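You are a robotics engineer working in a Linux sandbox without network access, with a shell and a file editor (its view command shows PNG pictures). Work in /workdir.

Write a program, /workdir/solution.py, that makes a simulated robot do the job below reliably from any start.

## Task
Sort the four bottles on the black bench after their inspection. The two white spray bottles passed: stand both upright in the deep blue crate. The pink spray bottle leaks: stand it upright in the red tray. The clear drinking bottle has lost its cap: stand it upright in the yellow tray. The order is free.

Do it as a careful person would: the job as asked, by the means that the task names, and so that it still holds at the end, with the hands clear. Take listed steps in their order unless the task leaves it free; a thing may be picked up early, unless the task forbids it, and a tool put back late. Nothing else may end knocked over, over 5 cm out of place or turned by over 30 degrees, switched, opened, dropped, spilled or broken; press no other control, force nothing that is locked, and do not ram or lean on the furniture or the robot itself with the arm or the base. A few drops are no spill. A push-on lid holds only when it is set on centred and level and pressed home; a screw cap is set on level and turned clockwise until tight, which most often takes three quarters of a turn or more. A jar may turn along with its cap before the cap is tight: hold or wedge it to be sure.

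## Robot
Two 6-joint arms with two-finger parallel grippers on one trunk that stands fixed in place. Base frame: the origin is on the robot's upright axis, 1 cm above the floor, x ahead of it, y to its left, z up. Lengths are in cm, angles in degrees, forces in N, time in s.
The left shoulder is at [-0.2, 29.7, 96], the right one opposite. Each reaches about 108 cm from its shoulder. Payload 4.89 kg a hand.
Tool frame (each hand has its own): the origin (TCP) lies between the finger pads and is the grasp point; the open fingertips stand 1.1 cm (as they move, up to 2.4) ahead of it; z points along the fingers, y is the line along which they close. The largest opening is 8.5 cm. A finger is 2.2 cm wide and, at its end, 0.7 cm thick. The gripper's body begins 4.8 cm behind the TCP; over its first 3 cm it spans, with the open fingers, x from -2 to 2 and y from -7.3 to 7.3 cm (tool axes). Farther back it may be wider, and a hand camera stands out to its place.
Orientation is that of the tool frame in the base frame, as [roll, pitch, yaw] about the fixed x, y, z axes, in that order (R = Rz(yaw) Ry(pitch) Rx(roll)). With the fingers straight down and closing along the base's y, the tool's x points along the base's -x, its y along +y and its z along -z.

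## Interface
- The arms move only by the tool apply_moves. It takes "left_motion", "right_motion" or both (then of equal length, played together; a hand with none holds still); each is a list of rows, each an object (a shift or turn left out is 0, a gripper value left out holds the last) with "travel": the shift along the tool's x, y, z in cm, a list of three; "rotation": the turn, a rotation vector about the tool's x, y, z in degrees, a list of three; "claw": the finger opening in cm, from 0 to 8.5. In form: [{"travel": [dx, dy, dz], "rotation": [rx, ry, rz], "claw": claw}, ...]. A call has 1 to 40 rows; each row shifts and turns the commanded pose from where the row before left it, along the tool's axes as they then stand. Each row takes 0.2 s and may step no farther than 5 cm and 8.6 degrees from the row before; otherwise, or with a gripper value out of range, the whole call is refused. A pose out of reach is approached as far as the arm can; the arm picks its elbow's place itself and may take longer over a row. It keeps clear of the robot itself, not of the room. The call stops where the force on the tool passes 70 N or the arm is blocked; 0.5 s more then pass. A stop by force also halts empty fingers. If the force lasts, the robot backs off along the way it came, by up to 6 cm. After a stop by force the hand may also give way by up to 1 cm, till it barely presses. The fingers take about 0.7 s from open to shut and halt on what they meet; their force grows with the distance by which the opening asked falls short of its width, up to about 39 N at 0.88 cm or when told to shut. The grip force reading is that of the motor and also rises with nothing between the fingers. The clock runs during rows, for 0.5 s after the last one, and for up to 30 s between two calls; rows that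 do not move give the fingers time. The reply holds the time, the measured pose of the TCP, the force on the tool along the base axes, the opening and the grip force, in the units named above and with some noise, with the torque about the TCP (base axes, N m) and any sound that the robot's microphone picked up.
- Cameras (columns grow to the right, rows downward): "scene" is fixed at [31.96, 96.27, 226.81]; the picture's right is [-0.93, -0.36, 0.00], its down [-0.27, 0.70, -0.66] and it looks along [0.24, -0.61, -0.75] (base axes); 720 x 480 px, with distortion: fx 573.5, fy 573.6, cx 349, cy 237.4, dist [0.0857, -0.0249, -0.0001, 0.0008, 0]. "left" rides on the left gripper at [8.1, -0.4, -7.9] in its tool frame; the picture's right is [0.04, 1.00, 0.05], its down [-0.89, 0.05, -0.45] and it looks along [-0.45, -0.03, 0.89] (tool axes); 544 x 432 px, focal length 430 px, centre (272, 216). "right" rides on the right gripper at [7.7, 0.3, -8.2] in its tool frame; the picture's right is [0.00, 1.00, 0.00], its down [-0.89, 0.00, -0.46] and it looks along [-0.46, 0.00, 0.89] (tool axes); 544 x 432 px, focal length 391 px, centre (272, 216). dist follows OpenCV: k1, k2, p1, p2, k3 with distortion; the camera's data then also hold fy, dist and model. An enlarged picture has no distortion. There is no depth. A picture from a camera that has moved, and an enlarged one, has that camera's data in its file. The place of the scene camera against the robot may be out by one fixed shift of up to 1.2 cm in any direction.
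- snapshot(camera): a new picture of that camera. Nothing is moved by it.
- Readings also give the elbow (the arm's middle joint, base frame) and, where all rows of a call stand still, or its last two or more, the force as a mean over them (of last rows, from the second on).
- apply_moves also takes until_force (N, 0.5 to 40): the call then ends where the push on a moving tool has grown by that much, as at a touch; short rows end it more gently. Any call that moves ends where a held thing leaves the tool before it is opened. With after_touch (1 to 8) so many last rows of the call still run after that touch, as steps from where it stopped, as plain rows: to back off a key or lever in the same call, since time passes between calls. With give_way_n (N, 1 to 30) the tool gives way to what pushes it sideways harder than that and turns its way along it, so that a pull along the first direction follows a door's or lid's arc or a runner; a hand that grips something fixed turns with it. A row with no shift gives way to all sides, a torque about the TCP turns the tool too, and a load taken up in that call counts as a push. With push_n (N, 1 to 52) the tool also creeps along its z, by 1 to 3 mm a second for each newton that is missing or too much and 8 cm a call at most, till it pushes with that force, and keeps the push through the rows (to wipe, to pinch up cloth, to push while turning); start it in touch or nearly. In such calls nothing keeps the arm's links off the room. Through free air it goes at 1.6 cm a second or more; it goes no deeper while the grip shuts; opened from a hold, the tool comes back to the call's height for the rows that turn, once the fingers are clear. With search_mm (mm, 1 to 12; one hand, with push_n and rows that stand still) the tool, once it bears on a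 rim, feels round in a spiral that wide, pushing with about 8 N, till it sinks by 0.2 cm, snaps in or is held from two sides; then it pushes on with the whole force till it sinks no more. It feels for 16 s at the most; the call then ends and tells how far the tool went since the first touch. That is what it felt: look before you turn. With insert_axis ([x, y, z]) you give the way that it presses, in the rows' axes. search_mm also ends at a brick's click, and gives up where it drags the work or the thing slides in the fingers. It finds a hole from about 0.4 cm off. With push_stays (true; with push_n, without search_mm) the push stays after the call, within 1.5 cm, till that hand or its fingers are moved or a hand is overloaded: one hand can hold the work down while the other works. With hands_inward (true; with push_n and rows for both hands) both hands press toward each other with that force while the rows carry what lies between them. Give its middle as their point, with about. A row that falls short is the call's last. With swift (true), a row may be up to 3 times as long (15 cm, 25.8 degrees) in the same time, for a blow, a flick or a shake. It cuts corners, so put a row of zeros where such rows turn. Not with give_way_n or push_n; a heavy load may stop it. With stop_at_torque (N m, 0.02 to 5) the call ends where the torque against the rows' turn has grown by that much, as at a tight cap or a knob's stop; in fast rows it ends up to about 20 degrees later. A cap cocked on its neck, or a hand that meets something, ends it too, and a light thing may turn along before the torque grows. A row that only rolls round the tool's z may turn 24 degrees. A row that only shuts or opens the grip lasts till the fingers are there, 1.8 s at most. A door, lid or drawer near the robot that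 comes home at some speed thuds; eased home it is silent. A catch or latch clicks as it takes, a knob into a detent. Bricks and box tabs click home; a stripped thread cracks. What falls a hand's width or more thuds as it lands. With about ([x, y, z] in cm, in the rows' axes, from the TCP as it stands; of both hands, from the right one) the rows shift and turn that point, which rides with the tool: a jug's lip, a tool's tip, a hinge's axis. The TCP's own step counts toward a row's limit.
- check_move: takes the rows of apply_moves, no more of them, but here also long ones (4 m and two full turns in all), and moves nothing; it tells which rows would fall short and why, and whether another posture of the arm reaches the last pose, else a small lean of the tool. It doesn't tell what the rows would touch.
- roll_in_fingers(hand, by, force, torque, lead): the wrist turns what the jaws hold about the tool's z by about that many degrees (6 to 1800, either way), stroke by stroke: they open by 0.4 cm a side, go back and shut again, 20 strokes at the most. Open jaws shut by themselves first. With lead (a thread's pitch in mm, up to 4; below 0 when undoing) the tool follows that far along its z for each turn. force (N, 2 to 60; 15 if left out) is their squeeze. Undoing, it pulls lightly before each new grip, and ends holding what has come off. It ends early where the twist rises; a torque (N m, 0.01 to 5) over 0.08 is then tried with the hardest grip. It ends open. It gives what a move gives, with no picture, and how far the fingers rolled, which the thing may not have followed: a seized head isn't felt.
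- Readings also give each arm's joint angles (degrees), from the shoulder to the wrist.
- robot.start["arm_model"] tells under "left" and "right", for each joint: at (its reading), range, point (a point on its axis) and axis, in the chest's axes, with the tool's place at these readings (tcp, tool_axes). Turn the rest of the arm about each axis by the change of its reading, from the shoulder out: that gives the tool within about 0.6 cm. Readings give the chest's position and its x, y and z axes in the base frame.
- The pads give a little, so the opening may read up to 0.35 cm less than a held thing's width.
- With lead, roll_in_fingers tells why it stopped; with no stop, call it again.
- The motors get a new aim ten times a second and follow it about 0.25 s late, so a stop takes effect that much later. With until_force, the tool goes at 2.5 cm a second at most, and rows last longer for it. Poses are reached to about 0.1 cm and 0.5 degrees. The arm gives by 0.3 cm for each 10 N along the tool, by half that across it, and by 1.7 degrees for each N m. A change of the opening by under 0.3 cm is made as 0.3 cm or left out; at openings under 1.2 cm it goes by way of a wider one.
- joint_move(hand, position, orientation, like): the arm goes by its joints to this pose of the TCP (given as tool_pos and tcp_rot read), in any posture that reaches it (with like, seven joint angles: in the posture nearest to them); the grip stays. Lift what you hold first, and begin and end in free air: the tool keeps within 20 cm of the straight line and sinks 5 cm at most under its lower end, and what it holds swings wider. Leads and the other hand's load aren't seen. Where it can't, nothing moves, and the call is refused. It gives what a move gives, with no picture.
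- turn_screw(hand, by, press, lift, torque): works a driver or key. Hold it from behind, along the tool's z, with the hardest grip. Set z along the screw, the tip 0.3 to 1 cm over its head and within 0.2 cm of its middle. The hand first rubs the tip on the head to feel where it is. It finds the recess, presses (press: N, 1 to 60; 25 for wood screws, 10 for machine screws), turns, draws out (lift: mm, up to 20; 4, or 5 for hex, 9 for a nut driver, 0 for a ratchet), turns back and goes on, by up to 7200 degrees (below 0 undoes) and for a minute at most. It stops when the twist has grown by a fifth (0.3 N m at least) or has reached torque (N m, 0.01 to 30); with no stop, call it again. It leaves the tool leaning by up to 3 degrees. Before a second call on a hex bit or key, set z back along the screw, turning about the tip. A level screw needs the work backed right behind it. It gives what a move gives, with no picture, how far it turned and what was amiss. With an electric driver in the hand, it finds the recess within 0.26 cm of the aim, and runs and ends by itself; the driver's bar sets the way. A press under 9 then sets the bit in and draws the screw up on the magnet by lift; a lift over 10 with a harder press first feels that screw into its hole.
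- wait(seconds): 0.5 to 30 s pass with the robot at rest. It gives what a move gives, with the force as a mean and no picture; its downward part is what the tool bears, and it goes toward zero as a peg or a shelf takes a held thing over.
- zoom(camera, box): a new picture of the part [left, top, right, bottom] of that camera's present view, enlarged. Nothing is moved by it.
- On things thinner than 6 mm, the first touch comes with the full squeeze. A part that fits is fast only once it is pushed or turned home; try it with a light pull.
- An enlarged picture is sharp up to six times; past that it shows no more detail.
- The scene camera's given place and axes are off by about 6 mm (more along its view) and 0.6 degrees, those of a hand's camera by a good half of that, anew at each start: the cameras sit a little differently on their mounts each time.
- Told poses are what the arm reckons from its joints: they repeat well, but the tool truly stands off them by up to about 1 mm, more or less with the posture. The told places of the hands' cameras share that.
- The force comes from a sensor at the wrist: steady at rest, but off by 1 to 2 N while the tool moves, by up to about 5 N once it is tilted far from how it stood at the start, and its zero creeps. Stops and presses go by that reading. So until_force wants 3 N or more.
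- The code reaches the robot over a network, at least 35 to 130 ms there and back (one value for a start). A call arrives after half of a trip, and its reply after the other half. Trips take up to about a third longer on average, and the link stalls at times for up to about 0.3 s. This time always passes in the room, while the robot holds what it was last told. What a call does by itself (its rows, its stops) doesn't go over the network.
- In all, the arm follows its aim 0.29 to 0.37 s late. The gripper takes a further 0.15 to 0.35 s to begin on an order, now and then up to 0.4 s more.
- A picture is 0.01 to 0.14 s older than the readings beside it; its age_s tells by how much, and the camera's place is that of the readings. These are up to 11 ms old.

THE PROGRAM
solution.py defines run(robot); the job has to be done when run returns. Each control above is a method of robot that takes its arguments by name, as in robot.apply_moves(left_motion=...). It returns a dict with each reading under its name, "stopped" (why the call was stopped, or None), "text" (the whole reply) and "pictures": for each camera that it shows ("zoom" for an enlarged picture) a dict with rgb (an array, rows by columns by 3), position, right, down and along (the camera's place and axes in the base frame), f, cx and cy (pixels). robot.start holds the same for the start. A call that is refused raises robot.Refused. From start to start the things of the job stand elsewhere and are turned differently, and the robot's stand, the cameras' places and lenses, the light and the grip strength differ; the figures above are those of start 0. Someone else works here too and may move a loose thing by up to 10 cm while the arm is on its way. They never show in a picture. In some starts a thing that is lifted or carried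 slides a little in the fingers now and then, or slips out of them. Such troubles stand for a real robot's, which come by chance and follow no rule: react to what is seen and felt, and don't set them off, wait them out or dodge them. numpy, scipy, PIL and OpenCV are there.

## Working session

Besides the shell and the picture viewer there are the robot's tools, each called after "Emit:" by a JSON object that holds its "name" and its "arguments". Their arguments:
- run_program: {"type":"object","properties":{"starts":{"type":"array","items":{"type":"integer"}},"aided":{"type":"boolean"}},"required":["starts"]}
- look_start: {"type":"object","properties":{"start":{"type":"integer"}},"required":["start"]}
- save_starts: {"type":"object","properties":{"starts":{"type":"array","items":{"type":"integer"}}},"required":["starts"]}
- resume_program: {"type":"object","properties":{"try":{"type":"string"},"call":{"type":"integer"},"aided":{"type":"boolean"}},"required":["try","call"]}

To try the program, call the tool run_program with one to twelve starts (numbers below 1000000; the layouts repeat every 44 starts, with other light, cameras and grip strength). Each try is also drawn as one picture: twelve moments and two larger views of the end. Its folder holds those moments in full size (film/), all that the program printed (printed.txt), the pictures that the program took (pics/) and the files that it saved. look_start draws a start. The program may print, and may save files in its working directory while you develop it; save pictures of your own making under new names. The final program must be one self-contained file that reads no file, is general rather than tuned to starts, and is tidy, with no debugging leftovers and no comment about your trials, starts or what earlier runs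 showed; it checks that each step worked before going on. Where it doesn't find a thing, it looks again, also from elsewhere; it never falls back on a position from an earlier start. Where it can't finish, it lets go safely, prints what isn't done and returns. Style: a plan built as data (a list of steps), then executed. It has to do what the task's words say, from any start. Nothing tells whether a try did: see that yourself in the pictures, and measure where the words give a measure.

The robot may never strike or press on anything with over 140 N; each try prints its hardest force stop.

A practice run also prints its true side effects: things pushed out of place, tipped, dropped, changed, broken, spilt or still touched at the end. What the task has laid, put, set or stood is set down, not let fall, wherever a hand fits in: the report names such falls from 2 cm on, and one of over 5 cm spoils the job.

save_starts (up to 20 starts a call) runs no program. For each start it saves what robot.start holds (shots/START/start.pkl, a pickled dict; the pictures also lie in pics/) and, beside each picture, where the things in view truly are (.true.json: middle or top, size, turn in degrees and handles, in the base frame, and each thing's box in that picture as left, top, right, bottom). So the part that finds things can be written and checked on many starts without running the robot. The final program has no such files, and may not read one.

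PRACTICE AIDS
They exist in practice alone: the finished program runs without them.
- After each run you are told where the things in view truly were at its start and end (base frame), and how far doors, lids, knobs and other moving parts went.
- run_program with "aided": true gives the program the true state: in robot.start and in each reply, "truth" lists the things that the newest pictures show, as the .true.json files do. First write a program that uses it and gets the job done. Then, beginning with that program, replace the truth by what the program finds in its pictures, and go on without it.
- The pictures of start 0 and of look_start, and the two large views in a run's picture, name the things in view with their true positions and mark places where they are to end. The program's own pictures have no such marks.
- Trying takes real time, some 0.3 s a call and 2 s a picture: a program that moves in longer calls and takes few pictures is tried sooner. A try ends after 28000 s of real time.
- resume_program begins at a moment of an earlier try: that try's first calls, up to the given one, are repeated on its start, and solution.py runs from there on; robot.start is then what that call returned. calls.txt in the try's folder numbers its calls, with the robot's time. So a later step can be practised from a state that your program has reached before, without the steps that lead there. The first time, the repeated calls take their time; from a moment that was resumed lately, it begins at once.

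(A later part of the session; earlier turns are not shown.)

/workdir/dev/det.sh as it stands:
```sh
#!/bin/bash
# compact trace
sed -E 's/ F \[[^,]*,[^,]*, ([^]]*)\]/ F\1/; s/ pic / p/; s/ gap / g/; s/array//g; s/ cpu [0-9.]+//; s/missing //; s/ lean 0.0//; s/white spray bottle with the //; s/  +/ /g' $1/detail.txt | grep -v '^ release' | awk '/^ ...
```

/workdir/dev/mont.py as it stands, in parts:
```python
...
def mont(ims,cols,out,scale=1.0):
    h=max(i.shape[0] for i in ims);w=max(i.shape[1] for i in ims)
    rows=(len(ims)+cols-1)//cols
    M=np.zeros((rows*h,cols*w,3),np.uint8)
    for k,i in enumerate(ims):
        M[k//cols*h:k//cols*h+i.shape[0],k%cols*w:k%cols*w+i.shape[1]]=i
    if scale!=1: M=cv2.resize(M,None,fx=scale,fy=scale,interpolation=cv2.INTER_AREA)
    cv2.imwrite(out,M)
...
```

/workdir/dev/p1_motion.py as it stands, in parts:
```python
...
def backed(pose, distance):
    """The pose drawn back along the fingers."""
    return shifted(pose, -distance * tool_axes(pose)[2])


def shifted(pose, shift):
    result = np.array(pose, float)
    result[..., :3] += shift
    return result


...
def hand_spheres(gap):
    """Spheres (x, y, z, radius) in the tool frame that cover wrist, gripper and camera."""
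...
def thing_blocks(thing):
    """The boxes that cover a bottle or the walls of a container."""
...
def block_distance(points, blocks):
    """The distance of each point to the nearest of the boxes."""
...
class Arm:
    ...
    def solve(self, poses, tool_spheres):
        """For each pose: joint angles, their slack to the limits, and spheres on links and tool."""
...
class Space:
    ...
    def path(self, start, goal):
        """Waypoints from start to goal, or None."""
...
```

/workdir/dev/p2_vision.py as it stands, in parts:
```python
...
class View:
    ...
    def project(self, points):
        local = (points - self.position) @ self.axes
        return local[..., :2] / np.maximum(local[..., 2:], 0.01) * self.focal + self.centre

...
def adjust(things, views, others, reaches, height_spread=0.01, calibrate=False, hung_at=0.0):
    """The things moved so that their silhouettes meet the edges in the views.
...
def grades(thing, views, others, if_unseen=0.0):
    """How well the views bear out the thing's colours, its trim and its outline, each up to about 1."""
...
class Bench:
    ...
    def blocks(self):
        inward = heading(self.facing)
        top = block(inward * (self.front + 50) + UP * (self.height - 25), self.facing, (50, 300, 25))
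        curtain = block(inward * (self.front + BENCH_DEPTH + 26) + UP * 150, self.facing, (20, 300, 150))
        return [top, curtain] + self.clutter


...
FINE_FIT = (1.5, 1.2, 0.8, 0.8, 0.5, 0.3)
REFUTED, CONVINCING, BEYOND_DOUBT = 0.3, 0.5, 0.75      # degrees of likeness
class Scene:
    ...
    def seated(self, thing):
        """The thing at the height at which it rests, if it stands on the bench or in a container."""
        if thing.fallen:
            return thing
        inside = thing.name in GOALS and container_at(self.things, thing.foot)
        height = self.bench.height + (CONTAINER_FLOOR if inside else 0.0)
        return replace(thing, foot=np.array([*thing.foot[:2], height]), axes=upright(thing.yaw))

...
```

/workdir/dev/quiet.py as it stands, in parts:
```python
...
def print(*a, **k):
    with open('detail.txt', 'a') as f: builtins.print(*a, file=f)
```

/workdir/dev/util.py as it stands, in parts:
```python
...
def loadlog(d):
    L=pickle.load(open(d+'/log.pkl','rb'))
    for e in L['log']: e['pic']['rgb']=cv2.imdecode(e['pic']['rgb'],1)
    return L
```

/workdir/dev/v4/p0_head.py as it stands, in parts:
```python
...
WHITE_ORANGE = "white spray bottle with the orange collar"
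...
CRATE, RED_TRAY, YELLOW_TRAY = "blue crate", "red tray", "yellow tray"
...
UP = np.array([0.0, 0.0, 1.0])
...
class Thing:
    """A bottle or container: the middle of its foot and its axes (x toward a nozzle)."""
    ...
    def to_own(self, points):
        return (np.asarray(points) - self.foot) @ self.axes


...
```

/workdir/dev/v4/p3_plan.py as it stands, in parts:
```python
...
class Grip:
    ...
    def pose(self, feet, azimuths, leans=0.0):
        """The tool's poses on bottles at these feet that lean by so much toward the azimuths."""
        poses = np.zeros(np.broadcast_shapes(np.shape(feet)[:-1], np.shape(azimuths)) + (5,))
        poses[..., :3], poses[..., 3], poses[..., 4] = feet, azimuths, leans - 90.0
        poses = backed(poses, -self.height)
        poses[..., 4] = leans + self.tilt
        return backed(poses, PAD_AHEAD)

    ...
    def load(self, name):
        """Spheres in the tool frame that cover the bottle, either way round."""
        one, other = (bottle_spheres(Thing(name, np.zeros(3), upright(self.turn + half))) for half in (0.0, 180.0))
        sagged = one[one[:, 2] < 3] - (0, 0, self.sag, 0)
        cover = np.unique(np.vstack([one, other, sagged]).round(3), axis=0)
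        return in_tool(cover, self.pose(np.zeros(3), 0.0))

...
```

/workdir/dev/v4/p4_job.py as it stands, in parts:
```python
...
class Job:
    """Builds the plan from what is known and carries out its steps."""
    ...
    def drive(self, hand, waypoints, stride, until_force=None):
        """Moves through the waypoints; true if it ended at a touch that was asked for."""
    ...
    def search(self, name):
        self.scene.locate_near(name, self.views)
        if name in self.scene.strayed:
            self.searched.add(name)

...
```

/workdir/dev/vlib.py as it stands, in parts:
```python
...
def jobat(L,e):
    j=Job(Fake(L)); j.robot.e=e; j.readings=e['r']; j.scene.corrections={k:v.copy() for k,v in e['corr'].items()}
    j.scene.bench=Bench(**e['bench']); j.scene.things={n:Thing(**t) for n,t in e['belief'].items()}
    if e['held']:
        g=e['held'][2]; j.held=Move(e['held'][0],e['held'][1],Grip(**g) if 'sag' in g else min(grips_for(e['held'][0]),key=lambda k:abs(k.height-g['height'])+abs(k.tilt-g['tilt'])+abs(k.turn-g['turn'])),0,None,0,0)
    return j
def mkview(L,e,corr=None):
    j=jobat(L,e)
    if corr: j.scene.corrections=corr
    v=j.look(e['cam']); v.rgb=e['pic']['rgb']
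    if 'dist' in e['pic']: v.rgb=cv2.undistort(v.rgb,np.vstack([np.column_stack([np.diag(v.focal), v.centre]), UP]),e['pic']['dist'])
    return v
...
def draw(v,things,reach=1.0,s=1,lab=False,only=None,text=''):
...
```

```bash
cd /workdir; sed -n 1,304p dev/p2_vision.py; sed -n 528,560p dev/p2_vision.py
```

```text
# ---------------------------------------------------------------- pictures and shape models

UNSEEN, DARK, GREY, WHITE, GREEN, ROSE, RED, ORANGE, YELLOW, TEAL, BLUE, OTHER = COLOURS = range(12)

BLUR_BIAS = 0.5       # blur makes bright and coloured things look larger by so many pixels
EDGE_NOISE = {name: 0.3 if name == CRATE else 0.15 if name == CLEAR else 0.08 for name in SIZES}

# How far the place (cm) and the turn (radians) of a thing may be out.
STANDING_PLAY = [3.0, 3.0, 1e-4, 1e-5, 1e-5, 0.5]
FALLEN_PLAY = [3.0, 3.0, 1.0, 0.15, 0.15, 0.5]
HANGING_PLAY = [0.15, 0.15, 1.0, 0.1, 0.1, 0.1]

# Colour, range of hue, least saturation; later rows win.
HUES = [(OTHER, -90, 270, 0.25), (GREEN, 53.5, 170, 0.25), (ROSE, -50, 2, 0.15), (RED, -20, 13, 0.52),
        (RED, 2, 13, 0.35), (ORANGE, 13, 33, 0.35), (YELLOW, 33, 53.5, 0.45), (YELLOW, 33, 62, 0.78),
        (TEAL, 170, 200, 0.3), (BLUE, 208, 245, 0.3)]


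def white_balanced(rgb):
    """The picture as floats, with the cast removed that its dark greys show."""
    image = cv2.GaussianBlur(rgb.astype(np.float32), (0, 0), 0.7) / 255 + 0.008
    pixels = image[::4, ::4].reshape(-1, 3)
    tints = np.log(pixels[(pixels.min(1) > 0.1) & (pixels.max(1) < 0.6)])
    tints -= tints.mean(1, keepdims=True)
    cast = np.zeros(3, np.float32)
    for radius in (0.25, 0.15, 0.1, 0.1):
        near = tints[norm(tints - cast) < radius]
        if len(near) > 50:
            cast = np.median(near, 0)
    unclipped = np.clip((1.0 - image.min(2, keepdims=True)) / 0.15, 0, 1)
    return image * np.exp(-cast * unclipped)


def colour_labels(image):
    hue, saturation, value = cv2.split(cv2.cvtColor(image, cv2.COLOR_RGB2HSV))
    hue = (hue + 90) % 360 - 90
    labels = (DARK + np.digitize(value, (0.4, 0.54))).astype(np.uint8)
    for colour, low, high, least in HUES:
        labels[(hue >= low) & (hue < high) & (saturation > least) & (saturation * value > 0.06)] = colour
    labels[(labels == ROSE) & (value < 0.35)] = DARK
    labels[(labels == GREEN) & (value > 0.92) & (hue < 65)] = YELLOW
    return labels


class View:
    """One picture: its colours, without the robot's own parts, and where it was taken from."""

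    def __init__(self, camera, picture, correction):
        self.camera, self.correction = camera, correction
        self.told_position = np.array(picture["position"], float)
        self.told_axes = np.column_stack([picture[axis] for axis in ("right", "down", "along")])
        self.focal = np.array([picture["f"], picture.get("fy", picture["f"])])
        self.centre = np.array([picture["cx"], picture["cy"]]) - 0.5
        rgb = np.ascontiguousarray(picture["rgb"], np.uint8)
        if picture.get("dist") is not None:
            lens = np.vstack([np.column_stack([np.diag(self.focal), self.centre]), UP])
            rgb = cv2.undistort(rgb, lens, np.array(picture["dist"], float))
        image = white_balanced(rgb)
        self.paleness = image.min(2)
        self.labels = colour_labels(image)
        blank = (rgb.max(2) == 0).astype(np.uint8)
        self.labels[cv2.morphologyEx(blank, cv2.MORPH_OPEN, np.ones((3, 3))) > 0] = UNSEEN
        self.labels[[0, -1]] = self.labels[:, [0, -1]] = UNSEEN
        self.align()

    def align(self):
        """Applies the camera's correction: a shift and a turn in its own axes."""
        self.position = self.told_position + self.told_axes @ self.correction[:3]
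        self.axes = self.told_axes @ Rotation.from_rotvec(self.correction[3:]).as_matrix()

    def project(self, points):
        local = (points - self.position) @ self.axes
        return local[..., :2] / np.maximum(local[..., 2:], 0.01) * self.focal + self.centre

    def pixel_index(self, points):
        pixels = np.clip(self.project(points) + 0.5, 0, np.array(self.labels.shape[::-1]) - 1).astype(int)
        return pixels[..., 1], pixels[..., 0]

    def colours_at(self, points):
        return self.labels[self.pixel_index(points)]

    def hide(self, points, image=None):
        """Blanks out the convex body with these corners."""
        points = points[(points - self.position) @ self.axes[:, 2] > 1.0]
        if len(points) > 2:
            hull = cv2.convexHull(self.project(points).astype(np.int32))
            cv2.fillConvexPoly(self.labels if image is None else image, hull, UNSEEN)

    def hide_spheres(self, spheres, margin):
        for sphere in spheres:
            self.hide(sphere[:3] + (sphere[3] + margin) * BALL)

    def screened(self, points, blocks):
        """Which of the points have one of the boxes between them and the camera."""
        if not len(blocks):
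            return np.zeros(len(points), bool)
        blocks = np.asarray(blocks)
        along = np.column_stack([blocks[:, 3:5], np.zeros(len(blocks))])
        axes = np.stack([along, np.cross(UP, along), np.broadcast_to(UP, along.shape)], 1)
        eye = np.einsum("bij,bj->bi", axes, self.position - blocks[:, :3])
        rays = np.einsum("bij,pj->pbi", axes, points - self.position) + 1e-9
        half = (blocks[:, 5:8] + 0.9 * blocks[:, 8:]) * np.sign(rays)
        enter, leave = ((-half - eye) / rays).max(2), ((half - eye) / rays).min(2)
        return ((enter < leave) & (enter > 0) & (enter < 1)).any(1)


@dataclass
class Part:
    """A convex piece of a thing: its corners, points well inside it, and the colours it may show."""
    corners: np.ndarray
    marks: np.ndarray
    colours: tuple


def loft(colours, rings, squareness=2.0, spokes=4):
    """A part given by level rings (height, half length, half width)."""
    angles = np.radians(np.arange(0, 360, 15))
    ring = np.column_stack([np.cos(angles), np.sin(angles)])
    ring = np.sign(ring.round(6)) * np.abs(ring) ** (2.0 / squareness)
    rings = np.array(rings, float)
    corners = [(*(point * half), z) for z, *half in rings for point in ring]
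    inner = np.clip(rings[:, 0], min(rings[0, 0] + 1, rings[:, 0].mean()), max(rings[-1, 0] - 1, rings[:, 0].mean()))
    marks = [(*(point * np.maximum(half - 1.1, 0)), z) for z, half in zip(inner, rings[:, 1:])
             for point in ring[::len(ring) // spokes]]
    return Part(np.array(corners), np.array(marks), colours)


def slab(colours, side_view, half_width, marks):
    """A flat part given by its outline as seen from the side."""
    corners = [(x, y, z) for x, z in side_view for y in (-half_width, half_width)]
    return Part(np.array(corners), np.array([(x, 0.0, z) for x, z in marks]), colours)


def spray_parts(body, trim):
    return [loft((body, trim, WHITE), [(0, 4.7, 2.4), (1, 5.28, 2.9), (5, 5.28, 2.9), (9, 5.28, 2.9)], 2.6),
            loft((body,), [(9, 5.28, 2.9), (10, 5.25, 2.87), (11.5, 4.8, 2.65), (13, 4.0, 2.3), (15, 2.9, 2.0),
                           (17.7, 1.45, 1.45)], 2.5, 6),
            loft((body,), [(17.5, 1.4, 1.4), (20.7, 1.4, 1.4)], spokes=1),
            loft((trim,), [(20.6, 1.6, 1.6), (22.5, 1.6, 1.6)], spokes=2),
            slab((WHITE,), [(-3.95, 23.1), (-3.2, 25.6), (-2.4, 26.5), (3.5, 26.95), (4.6, 26.8), (4.6, 24.9),
                            (-3.4, 22.6)], 1.13, [(-3, 24), (-2, 25.3), (0, 25.2), (2, 25.5), (3.6, 25.7)]),
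            slab((trim,), [(4.6, 25), (5.85, 25), (5.85, 26.6), (4.6, 26.6)], 0.8, [(5.2, 25.5), (5.3, 26)]),
            slab((trim,), [(3.3, 24.3), (4.1, 24.3), (4.75, 22), (4.6, 19.9), (3.9, 19.9)], 0.6,
                 [(4.3, 20.8), (4.3, 22)])]


def tray_parts(colour):
    return [loft((colour,), [(0, 10, 7.5), (5.5, 10, 7.5)], 200.0, 24)]


BALL = loft((), [(np.sin(a), np.cos(a), np.cos(a)) for a in np.radians([-80, -45, -15, 15, 45, 80])]).corners[::3]
MODELS = {PINK: spray_parts(ROSE, TEAL), WHITE_ORANGE: spray_parts(WHITE, ORANGE), WHITE_TEAL: spray_parts(WHITE, TEAL),
          CLEAR: [loft((WHITE, GREY), [(z, r, r) for z, r in ((0, 2.75), (1.5, 3.1), (6, 3.15), (8, 3.2),
                                                               (10, 3.2), (12.5, 3.15), (14.5, 2.75), (17.4, 1.7))]),
                  loft((YELLOW,), [(19.5, 1.45, 1.45), (19.8, 1.45, 1.45)], spokes=1)],
          CRATE: [loft((BLUE,), [(0, 18.65, 13.6), (8, 18.7, 13.65), (16.3, 18.75, 13.7)], 30.0, 24),
                  loft((BLUE,), [(16.3, 19.85, 14.9), (17.9, 19.85, 14.9)], 16.0, 24)],
          RED_TRAY: tray_parts(RED), YELLOW_TRAY: tray_parts(YELLOW)}


def colour_votes(colours):
    """How much each colour in a picture speaks for a part of these colours being there."""
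    votes = np.full(len(COLOURS), -0.4)
    votes[[UNSEEN, OTHER, DARK, GREEN]] = 0.0, 0.0, -1.5, -1.5
    if WHITE in colours:
        votes[GREY] = 0.3
    votes[list(colours)] = 1.0
    return votes


def outline(thing, view):
    """Points on the thing's silhouette, the outward normals there, and the parts they belong to."""
    pieces, cones = [], []
    for index, part in enumerate(MODELS[thing.name]):
        corners = thing.to_base(part.corners)
        rays = corners - view.position
        sight = rays.mean(0) / norm(rays.mean(0))
        flat = rays / np.maximum(rays @ sight, 0.1)[:, None] @ np.linalg.svd(sight[None])[2][1:].T
        first = rays[cv2.convexHull(1000 * flat.astype(np.float32), returnPoints=False)[:, 0]]
        edges = np.roll(first, -1, 0) - first
        normals = np.cross(first, edges)
        normals *= (-np.sign(normals @ sight) / np.maximum(norm(normals), 1e-9))[:, None]
        run = np.r_[0, np.cumsum(norm(np.cross(edges, sight)))]
        at = np.interp(np.arange(0.1, run[-1], max(0.6, run[-1] / 90)), run, np.arange(len(run)))
        edge = at.astype(int)
        pieces.append((first[edge] + edges[edge] * (at % 1)[:, None], normals[edge], np.full(len(edge), index)))
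        cones.append(normals)
    rays, normals, parts = map(np.concatenate, zip(*pieces))
    outer = np.all([((rays + 0.25 * normals) @ cone.T).max(1) > 0.1 for cone in cones], 0)
    return rays[outer] + view.position, normals[outer], parts[outer]


def find_edges(thing, view, blocks, reach):
    """For the visible points of the silhouette: normals, how far out the picture's edge lies, and how surely."""
    points, normals, parts = outline(thing, view)
    visible = view.colours_at(points) != UNSEEN
    visible[visible] = ~view.screened(points[visible], blocks)
    points, normals, parts = points[visible], normals[visible], parts[visible]
    if not len(points):
        return points, normals, np.zeros(0), np.zeros(0)
    pixel = norm(points - view.position) / view.focal[0]
    step = np.maximum(0.6 * pixel, reach / 10)
    probes = points[:, None] + (step[:, None] * np.arange(-13, 14))[..., None] * normals[:, None]
    labels = view.colours_at(probes)
    shows = np.array([[colour in part.colours for colour in COLOURS] for part in MODELS[thing.name]])[parts]
    paleness = cv2.remap(view.paleness, view.project(probes).astype(np.float32), None, cv2.INTER_LINEAR)
    inside = np.maximum(np.take_along_axis(shows, labels, 1) & (labels > WHITE), 1.6 * paleness * shows[:, [WHITE]])
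    fall = (inside[:, 1:-3] - inside[:, 3:-1]) + 0.5 * (inside[:, :-4] - inside[:, 4:])
    fall[(labels[:, :-4] == UNSEEN) | (labels[:, 4:] == UNSEEN)] = 0
    offsets = np.arange(-11, 12)
    best = np.argmax(fall * np.exp(-0.5 * (offsets / 7.0) ** 2), 1)
    peak = np.maximum(fall, 0) ** 2 * (np.abs(offsets - offsets[best, None]) <= 2)
    found = step * (peak @ offsets) / (peak.sum(1) + 1e-9) - BLUR_BIAS * pixel
    return points, normals, found, np.clip((np.sqrt(peak.max(1)) - 0.08) / 0.4, 0, 1)


def blocks_without(things, name):
    return [b for other in things.values() if other.name != name for b in thing_blocks(other)]


def has_room(thing, others):
    """False for a bottle that would lie inside another one."""
    return thing.name in CONTAINERS or all(sphere_gap(bottle_spheres(thing), bottle_spheres(other)) > -2.5
                                           for other in others.values() if other.name in GOALS)


def in_sight(thing, view):
    return np.any(view.colours_at(thing.to_base(np.vstack([part.marks for part in MODELS[thing.name]]))) != UNSEEN)


def adjust(things, views, others, reaches, height_spread=0.01, calibrate=False, hung_at=0.0):
    """The things moved so that their silhouettes meet the edges in the views.

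    The unknowns are one shared change of height, then place, turn and size of each
    thing and, when calibrating, the correction of each camera. A bottle that hangs
    in the fingers swings about the height at which it is held.
    """
    cameras = {view.camera: view.correction for view in views} if calibrate else {}
    spreads = [height_spread]
    for thing in things:
        spreads += HANGING_PLAY if hung_at else FALLEN_PLAY if thing.fallen else STANDING_PLAY
        spreads += [0.05 if thing.name == CRATE else 0.002] * 3
    for camera in cameras:
        spreads += [1.0] * 3 + [0.01] * 3 if camera == "scene" else [0.25] * 3 + [0.005] * 3
    stiffness = 1.0 / np.square(spreads)
    state = np.concatenate([np.zeros(1 + 9 * len(things)), *cameras.values()])
    for reach in reaches:
        everything = {**others, **{thing.name: thing for thing in things}}
        equations = [(np.zeros((0, len(state))), [], [], [])]
        for index, thing in enumerate(things):
            blocks = blocks_without(everything, thing.name)
            for view in (view for view in views if in_sight(thing, view)):
                points, normals, found, sureness = find_edges(thing, view, blocks, reach)
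                rows = np.zeros((len(points), len(state)))
                rows[:, 0] = normals[:, 2]
                rows[:, 1 + 9 * index:10 + 9 * index] = np.hstack([
                    normals, np.cross(points - thing.to_base(hung_at * UP), normals),
                    normals @ thing.axes * thing.to_own(points)])
                if calibrate:
                    first = 1 + 9 * len(things) + 6 * list(cameras).index(view.camera)
                    rows[:, first:first + 6] = -np.hstack([normals @ view.axes,
                                                           np.cross(points - view.position, normals) @ view.axes])
                noise = EDGE_NOISE[thing.name] + norm(points - view.position) / view.focal[0]
                equations.append((rows, found, noise, sureness * 30.0 / (30.0 + sureness.sum())))
        rows, found, noise, weights = map(np.concatenate, zip(*equations))
        change = np.zeros(len(state))
        for slack in (reach, reach / 2, reach / 4):
            trust = weights / noise ** 2 / (1 + ((found - rows @ change) / np.maximum(slack, noise)) ** 2) ** 2
            change = np.linalg.solve(rows.T * trust @ rows + np.diag(stiffness),
                                     rows.T @ (trust * found) - stiffness * state)
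        state += change
        of_things, of_cameras = np.split(change[1:], [9 * len(things)])
        things = [Thing(thing.name, thing.foot + shift + change[0] * UP - hung_at * np.cross(turn, thing.axes[:, 2]),
                        Rotation.from_rotvec(turn).as_matrix() @ thing.axes, thing.scale * (1 + growth))
                  for thing, (shift, turn, growth) in zip(things, of_things.reshape(-1, 3, 3))]
        for correction, own in zip(cameras.values(), of_cameras.reshape(-1, 6)):
            correction += own
        for view in views:
            view.align()
    return things


def grades(thing, views, others, if_unseen=0.0):
    """How well the views bear out the thing's colours, its trim and its outline, each up to about 1."""
    blocks = blocks_without(others, thing.name)
    body, trim, edges = [2 * if_unseen - 1] * 6, [1.0] * 2, [if_unseen] * 16
    for view in (view for view in views if in_sight(thing, view)):
        for part in MODELS[thing.name]:
            marks = thing.to_base(part.marks)
            colours = view.colours_at(marks[~view.screened(marks, blocks)])
            if part.colours in ((TEAL,), (ORANGE,)):
                trim.extend(1.5 * (colours[~np.isin(colours, (UNSEEN, WHITE, GREY, ROSE))] == part.colours[0]))
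            else:
                body.extend(colour_votes(part.colours)[colours[colours != UNSEEN]])
        points, _, found, sureness = find_edges(thing, view, blocks, 1.0)
        tolerance = 0.2 + EDGE_NOISE[thing.name] + norm(points - view.position) / view.focal[0]
        edges.extend(np.sqrt(sureness) * (np.abs(found) < tolerance))
    return 0.5 + 0.5 * np.mean(body), np.mean(trim), np.mean(edges)


def likeness(thing, views, others, if_unseen=0.0):
    return min(grades(thing, views, others, if_unseen))


    def refit(self, name, views):
        """Measures a thing anew near where it is thought to be; false if the views do not show it there."""
        fit = adjust([self.seated(self.things[name])], views, self.things, FINE_FIT, 0.2)[0]
        if likeness(fit, views, self.things, REFUTED) < CONVINCING:
            return False
        self.things[name] = fit
        return True

    def has_moved(self, name, views):
        """Whether the views show the thing's place empty, or show it better at another place nearby."""
        thing = self.things[name]
        score = likeness(thing, views, self.things, 1.0)
        if thing.fallen or not REFUTED < score < BEYOND_DOUBT:
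            return score <= REFUTED
        rival_score, rival = self.best_fit([replace(thing, foot=np.zeros(3))], self.ballot_at(thing, views, 13), 2)
        return rival_score > max(score + 0.08, CONVINCING) and norm(rival.foot - thing.foot) > 1.8
```

```bash
cd /workdir; cat > /tmp/d.py <<'E'
exec(open('/workdir/dev/vlib.py').read())
ims=[]
def case(d,idx,name):
    L=loadlog(d); G=L['log']
    V=[mkview(L,G[i]) for i in idx]; S=jobat(L,G[idx[-1]]).scene
    t=S.things[name]
    fit=adjust([S.seated(t)],V,S.things,FINE_FIT,0.2)[0]
    print(d[5:],idx,t.foot,round(t.yaw),fit.foot,round(fit.yaw),np.array(grades(fit,V,S.things,REFUTED)),[np.array(grades(fit,[v],S.things,1.0)) for v in V])
    S.things[name]=fit
    ims.append(draw(V[0],S.things,only=name)); ims.append(draw(V[0],S.things,only='x',lab=True))
case('runs/030_start120',[38,39],WHITE_ORANGE)
case('runs/030_start120',[54,53,52],WHITE_ORANGE)
case('runs/030_start120',[65,66],WHITE_ORANGE)
mont(ims,2,'/tmp/v.png',0.9)
E
python3 /tmp/d.py; dev/det.sh runs/030_start183 | grep -B1 -A2 "w-tl'\]"
```

```text
030_start120 [38, 39] [ 49.9  -10.27  98.67] -162 [ 49.83 -10.26  98.71] -163 [0.49 1.44 0.73] [array([0.22, 1.38, 0.78]), array([0.92, 1.4 , 0.81])]
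030_start120 [54, 53, 52] [ 49.86 -10.27  98.72] -163 [ 49.82 -10.28  98.7 ] -162 [0.27 1.45 0.74] [array([0.02, 1.33, 0.78]), array([0.91, 1.4 , 0.83]), array([0.14, 1.38, 0.81])]
030_start120 [65, 66] [74.14 24.66 99.12] -165 [73.86 24.81 99.03] -161 [0.46 1.41 0.74] [array([0.24, 1.38, 0.76]), array([0.78, 1.3 , 0.88])]
w-tl left h19.1 turn90 tilt30 az -69>0 [57. 70. 99.] cost 5.5|approach 106 p24
plan () 106.8 ['w-tl'] []
search ('teal collar',) 126.1 [] [('w-tl', ([67.9, 25.3, 98.2]), 0, -101)]
plan () 126.1 [] []
```

View /tmp/v.png

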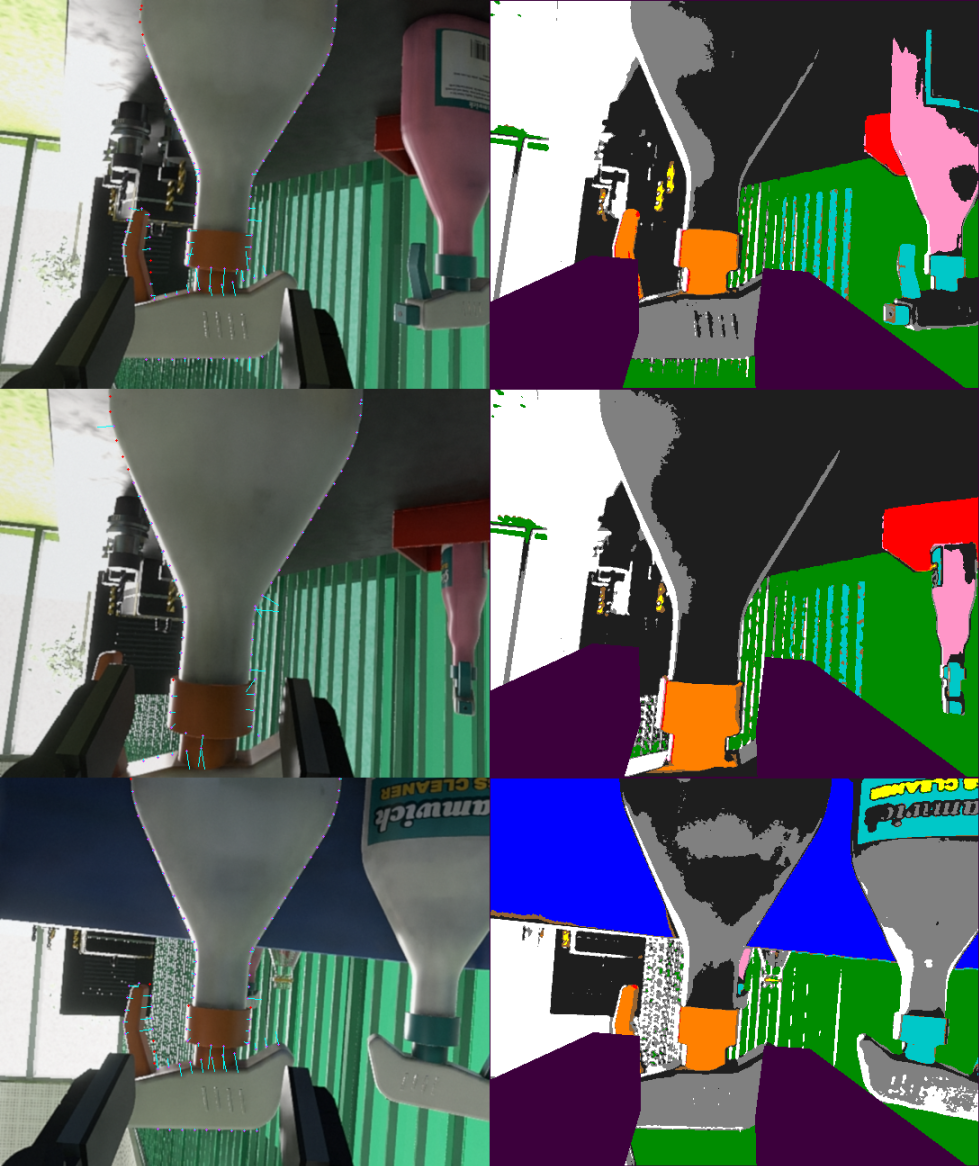

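```bash
cd /workdir; cat > /tmp/d.py <<'E'
exec(open('/workdir/dev/vlib.py').read())
L=loadlog('runs/030_start101'); G=L['log']
ref=None
for i,e in enumerate(G):
    if e['cam']!='scene' or len(e['belief'])<7: continue
    j=jobat(L,e); S=j.scene; ref=ref or S.things[CRATE]
    fit=adjust([S.seated(ref)],[mkview(L,e)],S.things,FINE_FIT,0.01)[0]
    print(i,e['tag'],e['r']['clock'],fit.foot,round(fit.yaw,1),j.pose('left'),e['r']['left_wrist_force'])
E
python3 /tmp/d.py; sed -n 48,80p runs/030_start101/calls.txt | tr '\n' ';'
```

```text
23 approach 107.8 [43.44 95.71 97.33] 122.3 [ 77.17  46.43 121.68 -62.71  29.8 ] [-0.4, 0.2, -1.0]
25 carry 134.9 [43.31 95.76 97.33] 121.9 [ 37.44 105.6  141.59 119.79  29.7 ] [1.1, -1.6, -7.0]
27 straighten 145.7 [43.41 95.75 97.33] 122.3 [ 37.36 105.25 117.67 119.73  30.  ] [0.7, -1.3, -4.4]
29 straighten 156.2 [42.74 95.15 97.33] 122.0 [ 37.9  105.58 119.23 119.94  22.59] [0.5, -1.7, -6.9]
31 confirm 166.8 [42.69 95.22 97.33] 121.9 [ 41.43  97.86 122.26 120.07  30.  ] [0.9, -1.0, 0.8]
33 approach 175.9 [42.81 95.23 97.33] 122.1 [ 36.72  31.71 120.46  23.58  22.7 ] [-0.6, -2.1, 0.7]
35 carry 191.4 [42.78 95.29 97.33] 122.2 [ 40.44  55.44 129.7   59.84  23.2 ] [-0.4, -2.3, -6.8]
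37 straighten 197.7 [42.77 95.24 97.33] 122.2 [ 40.36  55.46 117.26  59.84  23.1 ] [-0.1, -2.3, -2.3]
39 straighten 201.8 [42.77 95.27 97.33] 122.2 [ 40.36  55.47 117.12  60.07  19.4 ] [0.1, -1.5, -3.0]
41 confirm 211.7 [42.82 95.24 97.33] 122.1 [ 35.91  47.52 121.02  60.1   23.  ] [-0.3, -2.0, 1.3]
43 approach 219.0 [42.72 95.28 97.33] 122.0 [ 69.26  77.9  124.72  29.87  45.  ] [-0.5, -1.9, 0.6]
45 carry 235.8 [42.81 95.15 97.33] 122.2 [ 97.13  30.04 127.76 -29.54  44.9 ] [-0.1, -0.4, -6.0]
47 confirm 250.5 [42.81 95.15 97.33] 122.3 [ 90.9   33.54 125.11 -30.06  45.2 ] [0.0, -0.4, -0.7]
49 approach 257.4 [42.75 95.27 97.33] 122.1 [ 54.24  41.84 121.69 -19.76  29.6 ] [-0.6, -0.8, -0.5]
51 carry 276.1 [42.71 95.19 97.33] 121.8 [ 53.14  93.34 141.18  29.74  29.8 ] [-0.2, -1.9, -7.4]
53 straighten 287.1 [42.71 95.22 97.33] 121.8 [ 53.    93.18 117.21  29.84  30.1 ] [-0.7, -1.6, -4.2]
55 confirm 296.8 [42.72 95.25 97.33] 122.0 [ 45.56  88.87 122.14  30.23  29.7 ] [-0.4, -1.3, 0.0]
59 view_scene 314.8 [42.76 95.28 97.33] 122.1 [ 35.02  55.39 146.18  25.2   88.1 ] [0.7, -0.6, -0.4]
48 107.8 s snapshot;49 107.9 s snapshot;50 110.2 s apply_moves;51 110.2 s snapshot;52 113.7 s apply_moves;53 115.2 s apply_moves;54 118.1 s apply_moves;55 127.0 s apply_moves;56 134.9 s apply_moves;57 135.0 s snapshot;58 145.7 s apply_moves;59 145.7 s snapshot;60 145.8 s snapshot;61 148.6 s apply_moves;62 150.9 s apply_moves;63 153.5 s apply_moves;64 156.2 s apply_moves;65 156.2 s snapshot;66 156.3 s snapshot;67 158.1 s apply_moves;68 160.4 s apply_moves;69 161.9 s wait;70 166.8 s apply_moves;71 166.9 s snapshot;72 167.0 s snapshot;73 175.9 s apply_moves;74 175.9 s snapshot;75 176.0 s snapshot;76 178.2 s apply_moves;77 178.3 s snapshot;78 182.8 s apply_moves;79 184.4 s apply_moves;80 187.3 s apply_moves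;
```

View /workdir/runs/030_start101/film.png

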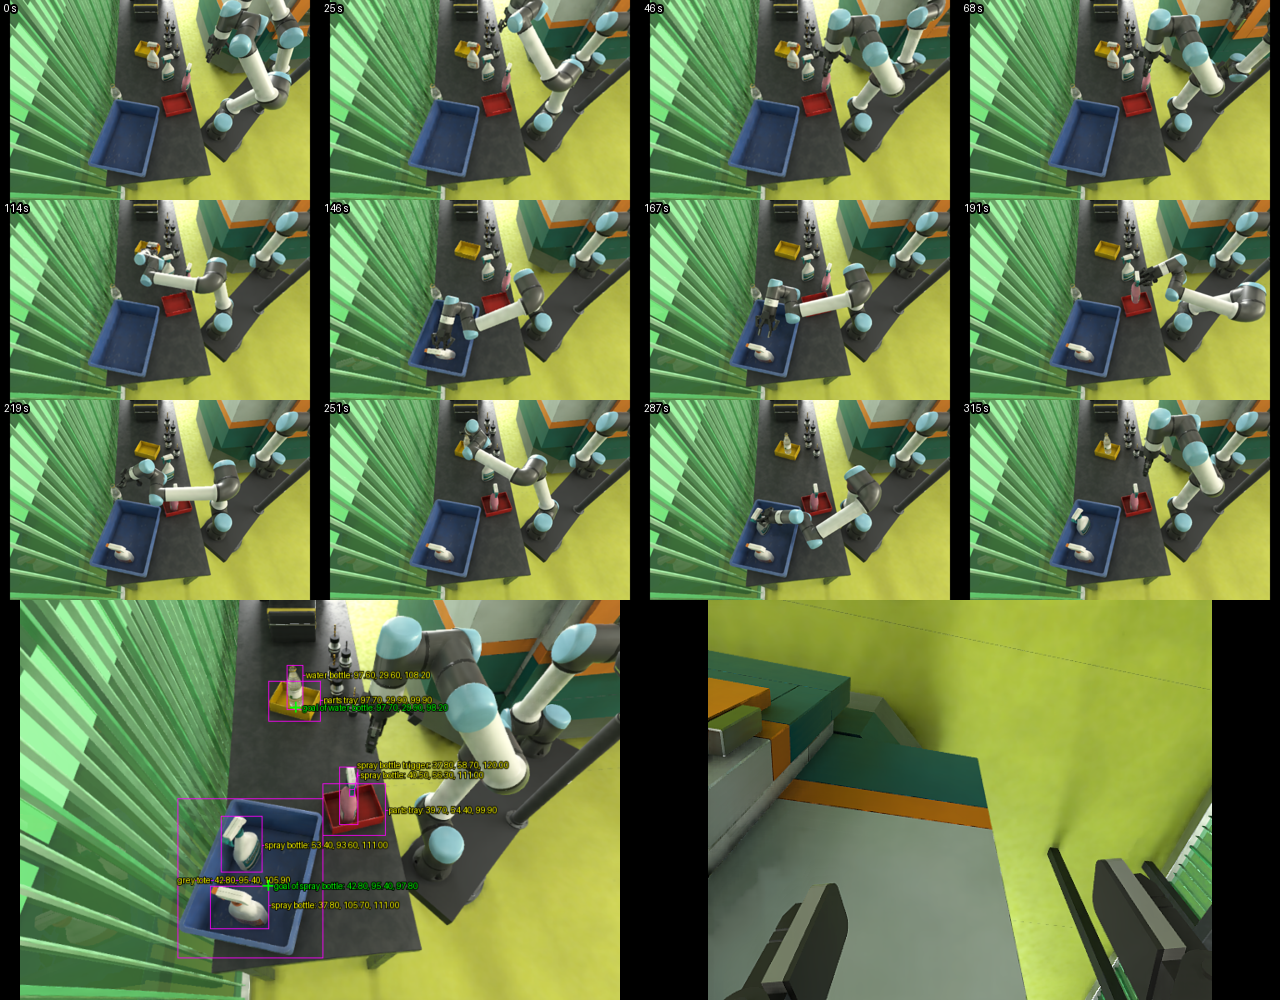

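```bash
cd /workdir; cat > /tmp/d.py <<'E'
exec(open('/workdir/dev/vlib.py').read())
L=loadlog('runs/030_start101'); G=L['log']
ims=[]
for i in (27,29):
    e=G[i]; j=jobat(L,e); S=j.scene; p=j.pose('left')
    jt,sl,arm,tool=j.arms['left'].solve(p[None],hand_spheres(3.1))
    sp=np.vstack([arm[0],tool[0]])
    d=block_distance(sp[:,:3],thing_blocks(S.things[CRATE]))-sp[:,3]
    print(i,jt,e['r']['left_joint angles'],e['r']['left_tcp_rot'],S.things[CRATE].size,S.things[CRATE].foot)
    for k in np.argsort(d)[:4]: print('  ',k,sp[k],d[k],S.things[CRATE].to_own(sp[k,:3]))
    v=mkview(L,e); im=draw(v,S.things,s=3,only=CRATE)
    for s in sp[14:29]:
        c=(v.project(s[:3])+.5)*3; cv2.circle(im,tuple(c.astype(int).tolist()),int(3*s[3]*v.focal[0]/((s[:3]-v.position)@v.axes[:,2])),(0,255,255),1)
    ims.append(im[620:1260,520:1160])
    print(e['r']['text'][-400:])
cv2.imwrite('/tmp/v.png',np.hstack(ims))
E
python3 /tmp/d.py
```

```text
27 [[-59.78  21.01  87.55 149.51 138.55  40.83]] [-59.8, 20.9, 0.0, 87.6, 149.5, 138.6, 40.9] [-179.8, 60.0, -60.1] [42.25 31.77 17.13] [43.41 95.71 97.33]
   20 [ 43.    78.89 121.58   4.4 ] 4.01269302368164 [-13.96   9.4   24.25]
   17 [ 30.64  88.27 123.22   4.4 ] 4.354071235656738 [ 0.6  14.77 25.89]
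   18 [ 34.53  86.01 123.22   4.4 ] 4.4328313827514645 [-3.4  12.71 25.89]
   19 [ 38.85  83.49 123.22   4.4 ] 5.015189743041992 [-7.85 10.42 25.89]
42.9, 38.0, 89.0, -25.6]
right_elbow: [3.41, -37.69, 138.19]
left joints allow a turn about the tool's z of: [210.0, -130.0]
chest position: [0.01, 0.01, 96.02]
chest axes: [[1.0, 0.0, -0.0001], [0.0, 1.0, -0.0002], [0.0001, 0.0002, 1.0]]
stopped in row 27 (left hand): the force on the tool changed by as much as was asked; the commanded pose now lies on the row's line, as far along as the tool got
29 [[-58.31  23.63  87.23 159.67 144.33  35.42]] [-58.4, 23.5, 0.0, 87.5, 160.2, 144.1, 35.7] [-178.2, 67.4, -58.4] [42.25 31.77 17.13] [43.41 95.71 97.33]
   20 [ 44.72  79.21 119.12   4.4 ] 2.082966899871826 [-14.61   7.77  21.79]
   17 [ 32.49  88.7  121.     4.4 ] 2.200251197814941 [-0.03 12.98 23.67]
   18 [ 36.32  86.34 121.     4.4 ] 2.7359343528747555 [-4.08 11.03 23.67]
   16 [ 32.26  84.54 122.4    4.8 ] 3.1343461990356447 [-3.42 15.41 25.07]
ow a turn about the tool's z of: [210.0, -140.0]
the left forearm leant on something, up to 78 N
chest position: [0.01, 0.02, 96.02]
chest axes: [[1.0, 0.0, -0.0001], [0.0, 1.0, -0.0004], [0.0001, 0.0004, 1.0]]
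hardest press of base, trunk or arm so far: 77 N
stops so far: 3
stopped in row 5 (left hand): the arm was blocked (forearm on something outside); the commanded pose is now the measured one
```

View /tmp/v.png

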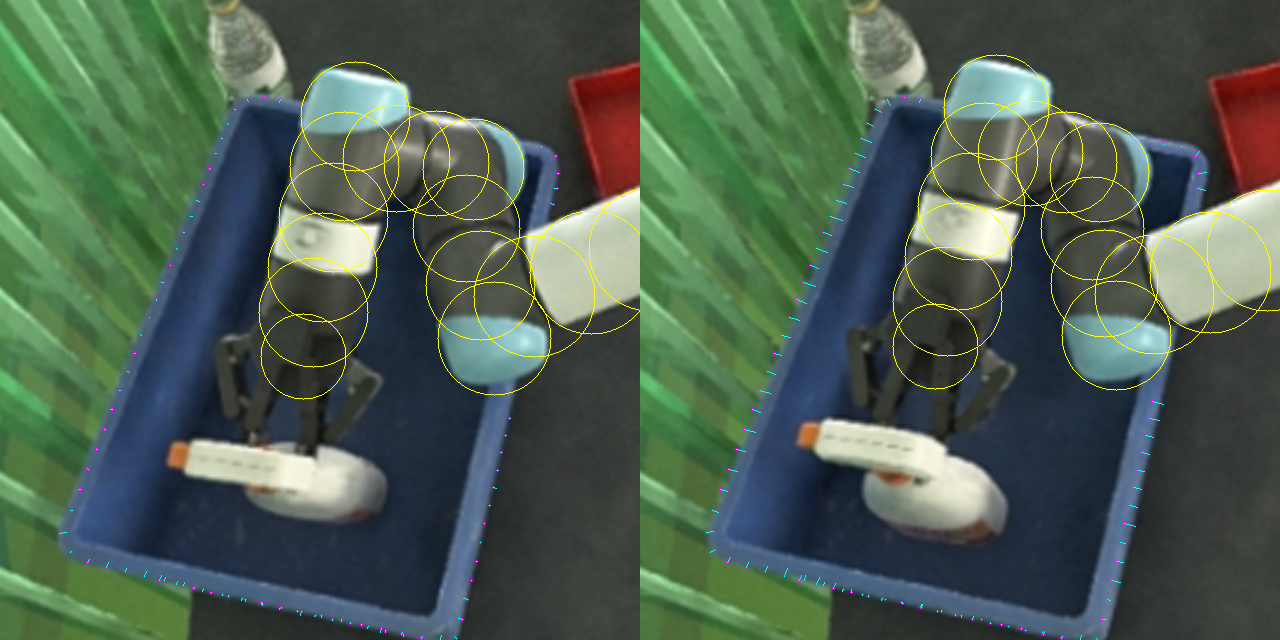

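```bash
cd /workdir; cat > dev/press.py <<'E'
import glob,pickle,os,re,sys,collections
kinds=collections.Counter(); n=0
for d in sys.argv[1:]:
    if not os.path.exists(d+'/log.pkl'): continue
    try: L=pickle.load(open(d+'/log.pkl','rb'))
    except Exception: continue
    n+=1; last=None
    for i,e in enumerate(L['log']):
        t=e.get('r',{}).get('text','')
        for l in t.splitlines():
            if not re.match(r'(left|right)_|clock|chest|(left|right) joints',l): kinds[re.sub(r'[-\d.]+','#',l)[:150]]+=1
        m=re.search(r'hardest[^\n]*',t)
        if m and m.group()!=last: last=m.group(); print(d,i,e.get('tag'),e['r']['clock'],last)
print(n)
for k,v in kinds.most_common(): print(v,k)
E
python3 dev/press.py runs/*
```

```text
runs/029_start101 28 confirm 159.4 hardest press of base, trunk or arm so far: 69 N
runs/029_start101 30 approach 207.9 hardest press of base, trunk or arm so far: 73 N
runs/030_start101 28 straighten 156.2 hardest press of base, trunk or arm so far: 77 N
134
330 stopped in row # (left hand): the force on the tool changed by as much as was asked; the commanded pose now lies on the row's line, as far along as th
206 stopped in row # (right hand): the force on the tool changed by as much as was asked; the commanded pose now lies on the row's line, as far along as t
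99 stops so far: #
77 hardest press of base, trunk or arm so far: # N
8 stopped in row # (left hand): the held thing left the tool; the commanded pose is now the measured one
8 the left forearm leant on something, up to # N
6 the left upper arm leant on something, up to # N
2 stopped in row # (right hand): the held thing left the tool; the commanded pose is now the measured one
2 stopped in row # (left hand): the arm was blocked (forearm on something outside); the commanded pose is now the measured one
```

```bash
cd /workdir; cat dev/build.sh; cat > dev/probe.py <<'E'

def run(robot):
    import pickle
    L = pickle.load(open('/workdir/runs/030_start101/log.pkl', 'rb'))
    class R:
        Refused = robot.Refused
        start = {**L['start'], **robot.start}
        def __getattr__(s, k): return getattr(robot, k)
    j = Job(R()); e = L['log'][27]
    crate = Thing(**e['belief'][CRATE])
    p = j.pose('left'); q = shifted(p, 3 * UP); q[4] = 21.0
    j.drive('left', [shifted(p, 3 * UP), q], 1.5)
    for k in range(16):
        p = j.pose('left')
        arm = j.arms['left'].solve(p[None], hand_spheres(3))[2][0]
        d = block_distance(arm[:, :3], thing_blocks(crate)) - arm[:, 3]
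        t = [l for l in j.readings['text'].splitlines() if 'leant' in l or 'stopped' in l]
        print(p.round(2), d[16:21].round(2), j.load('left'), t)
        if t: break
        q = shifted(q, -0.2 * UP)
        j.drive('left', [q], 1.0, until_force=10)
    j.drive('left', [shifted(q, 3 * UP)], 1.0)
E
dev/build.sh probe
```

```text
#!/bin/bash
cd /workdir; cat dev/{p0_head,p1_motion,p2_vision,p3_plan,p4_job}.py > solution.py
for f in "$@"; do cat dev/$f.py >> solution.py; done
python3 -c "import solution"; wc -l solution.py
1894 solution.py
```

Emit:
{"name": "resume_program", "arguments": {"try": "030_start101", "call": 60}}

```text
start 101: the program ran to its end; ended at 161 s after 9 calls; force stops 0; side effects: spray cleaner is still touched; picture: runs/031_start101/film.png
truly, at the start (base frame, cm): spray bottle middle [45.9, 36.0, 110.6], turned -67.0 degrees; parts tray middle [39.7, 54.4, 99.9], turned 58.0 degrees; spray bottle middle [81.3, 38.1, 110.6], turned 27.0 degrees; grey tote middle [43.4, 95.9, 105.9], turned 123.0 degrees; spray bottle middle [63.2, 39.0, 110.6], turned -109.0 degrees; water bottle middle [75.8, 82.0, 107.8], turned 72.0 degrees; parts tray middle [97.7, 29.9, 99.9], turned 25.0 degrees; spray bottle trigger middle [44.4, 39.3, 119.6], turned to -0.0 degrees (shut 0.0, open 20.0); third spray bottle trigger middle [64.4, 42.5, 119.6], turned to -0.0 degrees (shut 0.0, open 20.0)
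truly, at the end (base frame, cm): spray bottle middle [45.9, 36.0, 110.6], turned -67.0 degrees; parts tray middle [39.7, 54.4, 99.9], turned 58.0 degrees; spray bottle middle [37.0, 106.5, 115.8], turned -144.0 degrees; grey tote middle [43.4, 95.9, 105.9], turned 123.0 degrees; spray bottle middle [63.2, 39.0, 110.6], turned -109.0 degrees; water bottle middle [75.8, 82.0, 107.8], turned 72.0 degrees; parts tray middle [97.7, 29.9, 99.9], turned 25.0 degrees
truly, parts that move: spray bottle trigger turns from 0 (shut) to 20 (open) degrees: -0 at the start, -0 to -0 on the way, -0 at the end; third spray bottle trigger turns from 0 (shut) to 20 (open) degrees: -0 at the start, -0 to -0 on the way, -0 at the end; second spray bottle trigger turns from 0 (shut) to 20 (open) degrees: -0 at the start, -0 to -0 on the way, -0 at the end
[ 37.34 105.31 120.67 120.09  21.4 ] [3.87 2.94 3.33 4.28 2.62] 6.6 []
[ 37.38 105.23 120.45 119.53  20.7 ] [3.27 2.28 2.7  3.71 2.06] 6.5 []
[ 37.37 105.23 120.24 120.12  21.3 ] [3.43 2.47 2.89 3.89 2.21] 6.5 []
[ 37.42 105.22 120.03 119.6   20.9 ] [3.   1.99 2.42 3.47 1.83] 6.4 []
[ 37.35 105.29 119.89 119.6   20.9 ] [2.86 1.83 2.27 3.34 1.79] 6.6 []
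[ 37.39 105.21 119.64 119.6   20.9 ] [2.64 1.59 2.04 3.14 1.56] 6.1 []
[ 37.37 105.22 119.47 120.09  21.1 ] [2.63 1.59 2.07 3.19 1.57] 6.6 []
[ 37.34 105.18 119.42 119.49  21.09] [2.52 1.45 1.88 2.96 1.49] 6.2 ['the left forearm leant on something, up to 13 N']
```

```bash
cd /workdir; cat > /tmp/b.py <<'E'
exec(open('/workdir/dev/vlib.py').read())
import glob,pickle,os
D=[];names=[]
for d in sorted(glob.glob('runs/*')):
    if not os.path.exists(d+'/log.pkl') or int(d[5:8])<11: continue
    try: L=pickle.load(open(d+'/log.pkl','rb'))
    except Exception: continue
    for i,e in enumerate(L['log']):
        if e.get('tag') not in('straighten','confirm','approach') or CRATE not in e['belief']: continue
        e['held']=None
        j=jobat(L,e)
        if e['cam']=='scene': continue
        h=e['cam']; p=j.pose(h)
        P=np.array([p,backed(p,-10)]) if e['tag']=='confirm' else p[None]
        _,_,arm,tool=j.arms[h].solve(P,hand_spheres(3.1))
        sp=np.concatenate([arm,tool[:,:9]],1)
        D.append((block_distance(sp[...,:3],thing_blocks(j.scene.things[CRATE])+j.scene.bench.blocks()[:1])-sp[...,3]).min(0)); names.append(d[5:]+':%d'%i)
D=np.array(D); print(D.shape)
for k in range(D.shape[1]): print(k,np.sort(D[:,k])[[0,1,2,4,8,16]],names[np.argmin(D[:,k])])
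E
python3 /tmp/b.py
```

```text
(2102, 32)
0 [9.47 9.47 9.47 9.47 9.47 9.58] 030_start145:22
1 [0.2  0.4  0.42 0.76 0.9  2.77] 029_start101:28
2 [2.98 3.07 3.11 3.26 3.55 5.  ] 019_start57:32
3 [4.12 5.38 5.51 5.92 6.4  6.65] 029_start101:28
4 [10.22 10.37 10.49 10.7  11.03 11.55] 030_start139:32
5 [10.87 10.99 10.99 11.05 11.28 11.98] 028_start7:32
6 [ 8.27  8.37  8.44  8.6   9.2  10.42] 028_start7:32
7 [ 6.43  7.27  7.49  7.51  7.66 10.87] 019_start51:32
8 [ 4.68  4.77  5.02  5.1   5.31 11.08] 019_start51:32
9 [ 2.45  2.68  2.78  2.85  3.16 10.02] 030_start139:54
10 [3.39 3.67 3.74 3.79 4.3  9.26] 030_start139:54
11 [3.7  3.91 3.93 4.   5.09 7.57] 030_start139:54
12 [2.68 2.86 2.87 2.93 3.22 7.83] 030_start139:54
13 [2.38 2.52 2.53 2.67 3.08 8.31] 030_start139:54
14 [2.45 3.27 3.29 3.35 4.64 6.6 ] 019_start51:32
15 [2.99 4.16 4.25 4.59 5.07 5.47] 019_start51:32
16 [2.45 2.84 3.05 3.13 3.43 4.08] 028_start9:28
17 [2.09 2.2  2.44 2.54 2.76 3.29] 030_start121:44
18 [0.96 1.01 1.03 1.23 2.22 2.67] 029_start112:54
19 [0.4  1.   1.24 1.36 1.65 2.23] 028_start9:28
20 [0.17 0.22 0.25 0.37 0.71 1.36] 025_start68:36
21 [1.4  1.66 2.41 2.46 2.6  2.78] 025_start89:44
22 [4.04 4.23 4.42 4.66 4.93 5.2 ] 025_start89:44
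23 [3.96 6.91 7.18 7.58 7.96 8.54] 012_start1:109
24 [2.08 4.26 6.12 6.73 6.97 7.39] 012_start1:109
25 [1.94 2.04 5.92 6.17 6.26 6.72] 012_start1:107
26 [1.34 3.85 5.4  5.46 5.59 5.77] 012_start1:107
27 [2.62 2.86 3.31 3.74 4.44 5.18] 012_start1:107
28 [1.72 2.19 2.2  3.84 4.19 4.79] 023_start103:62
29 [0.47 0.59 0.61 0.73 0.84 1.19] 030_start119:46
30 [2.4  2.86 3.1  3.29 3.35 4.06] 012_start1:107
31 [2.15 3.64 4.22 4.5  6.27 7.94] 028_start6:31
```

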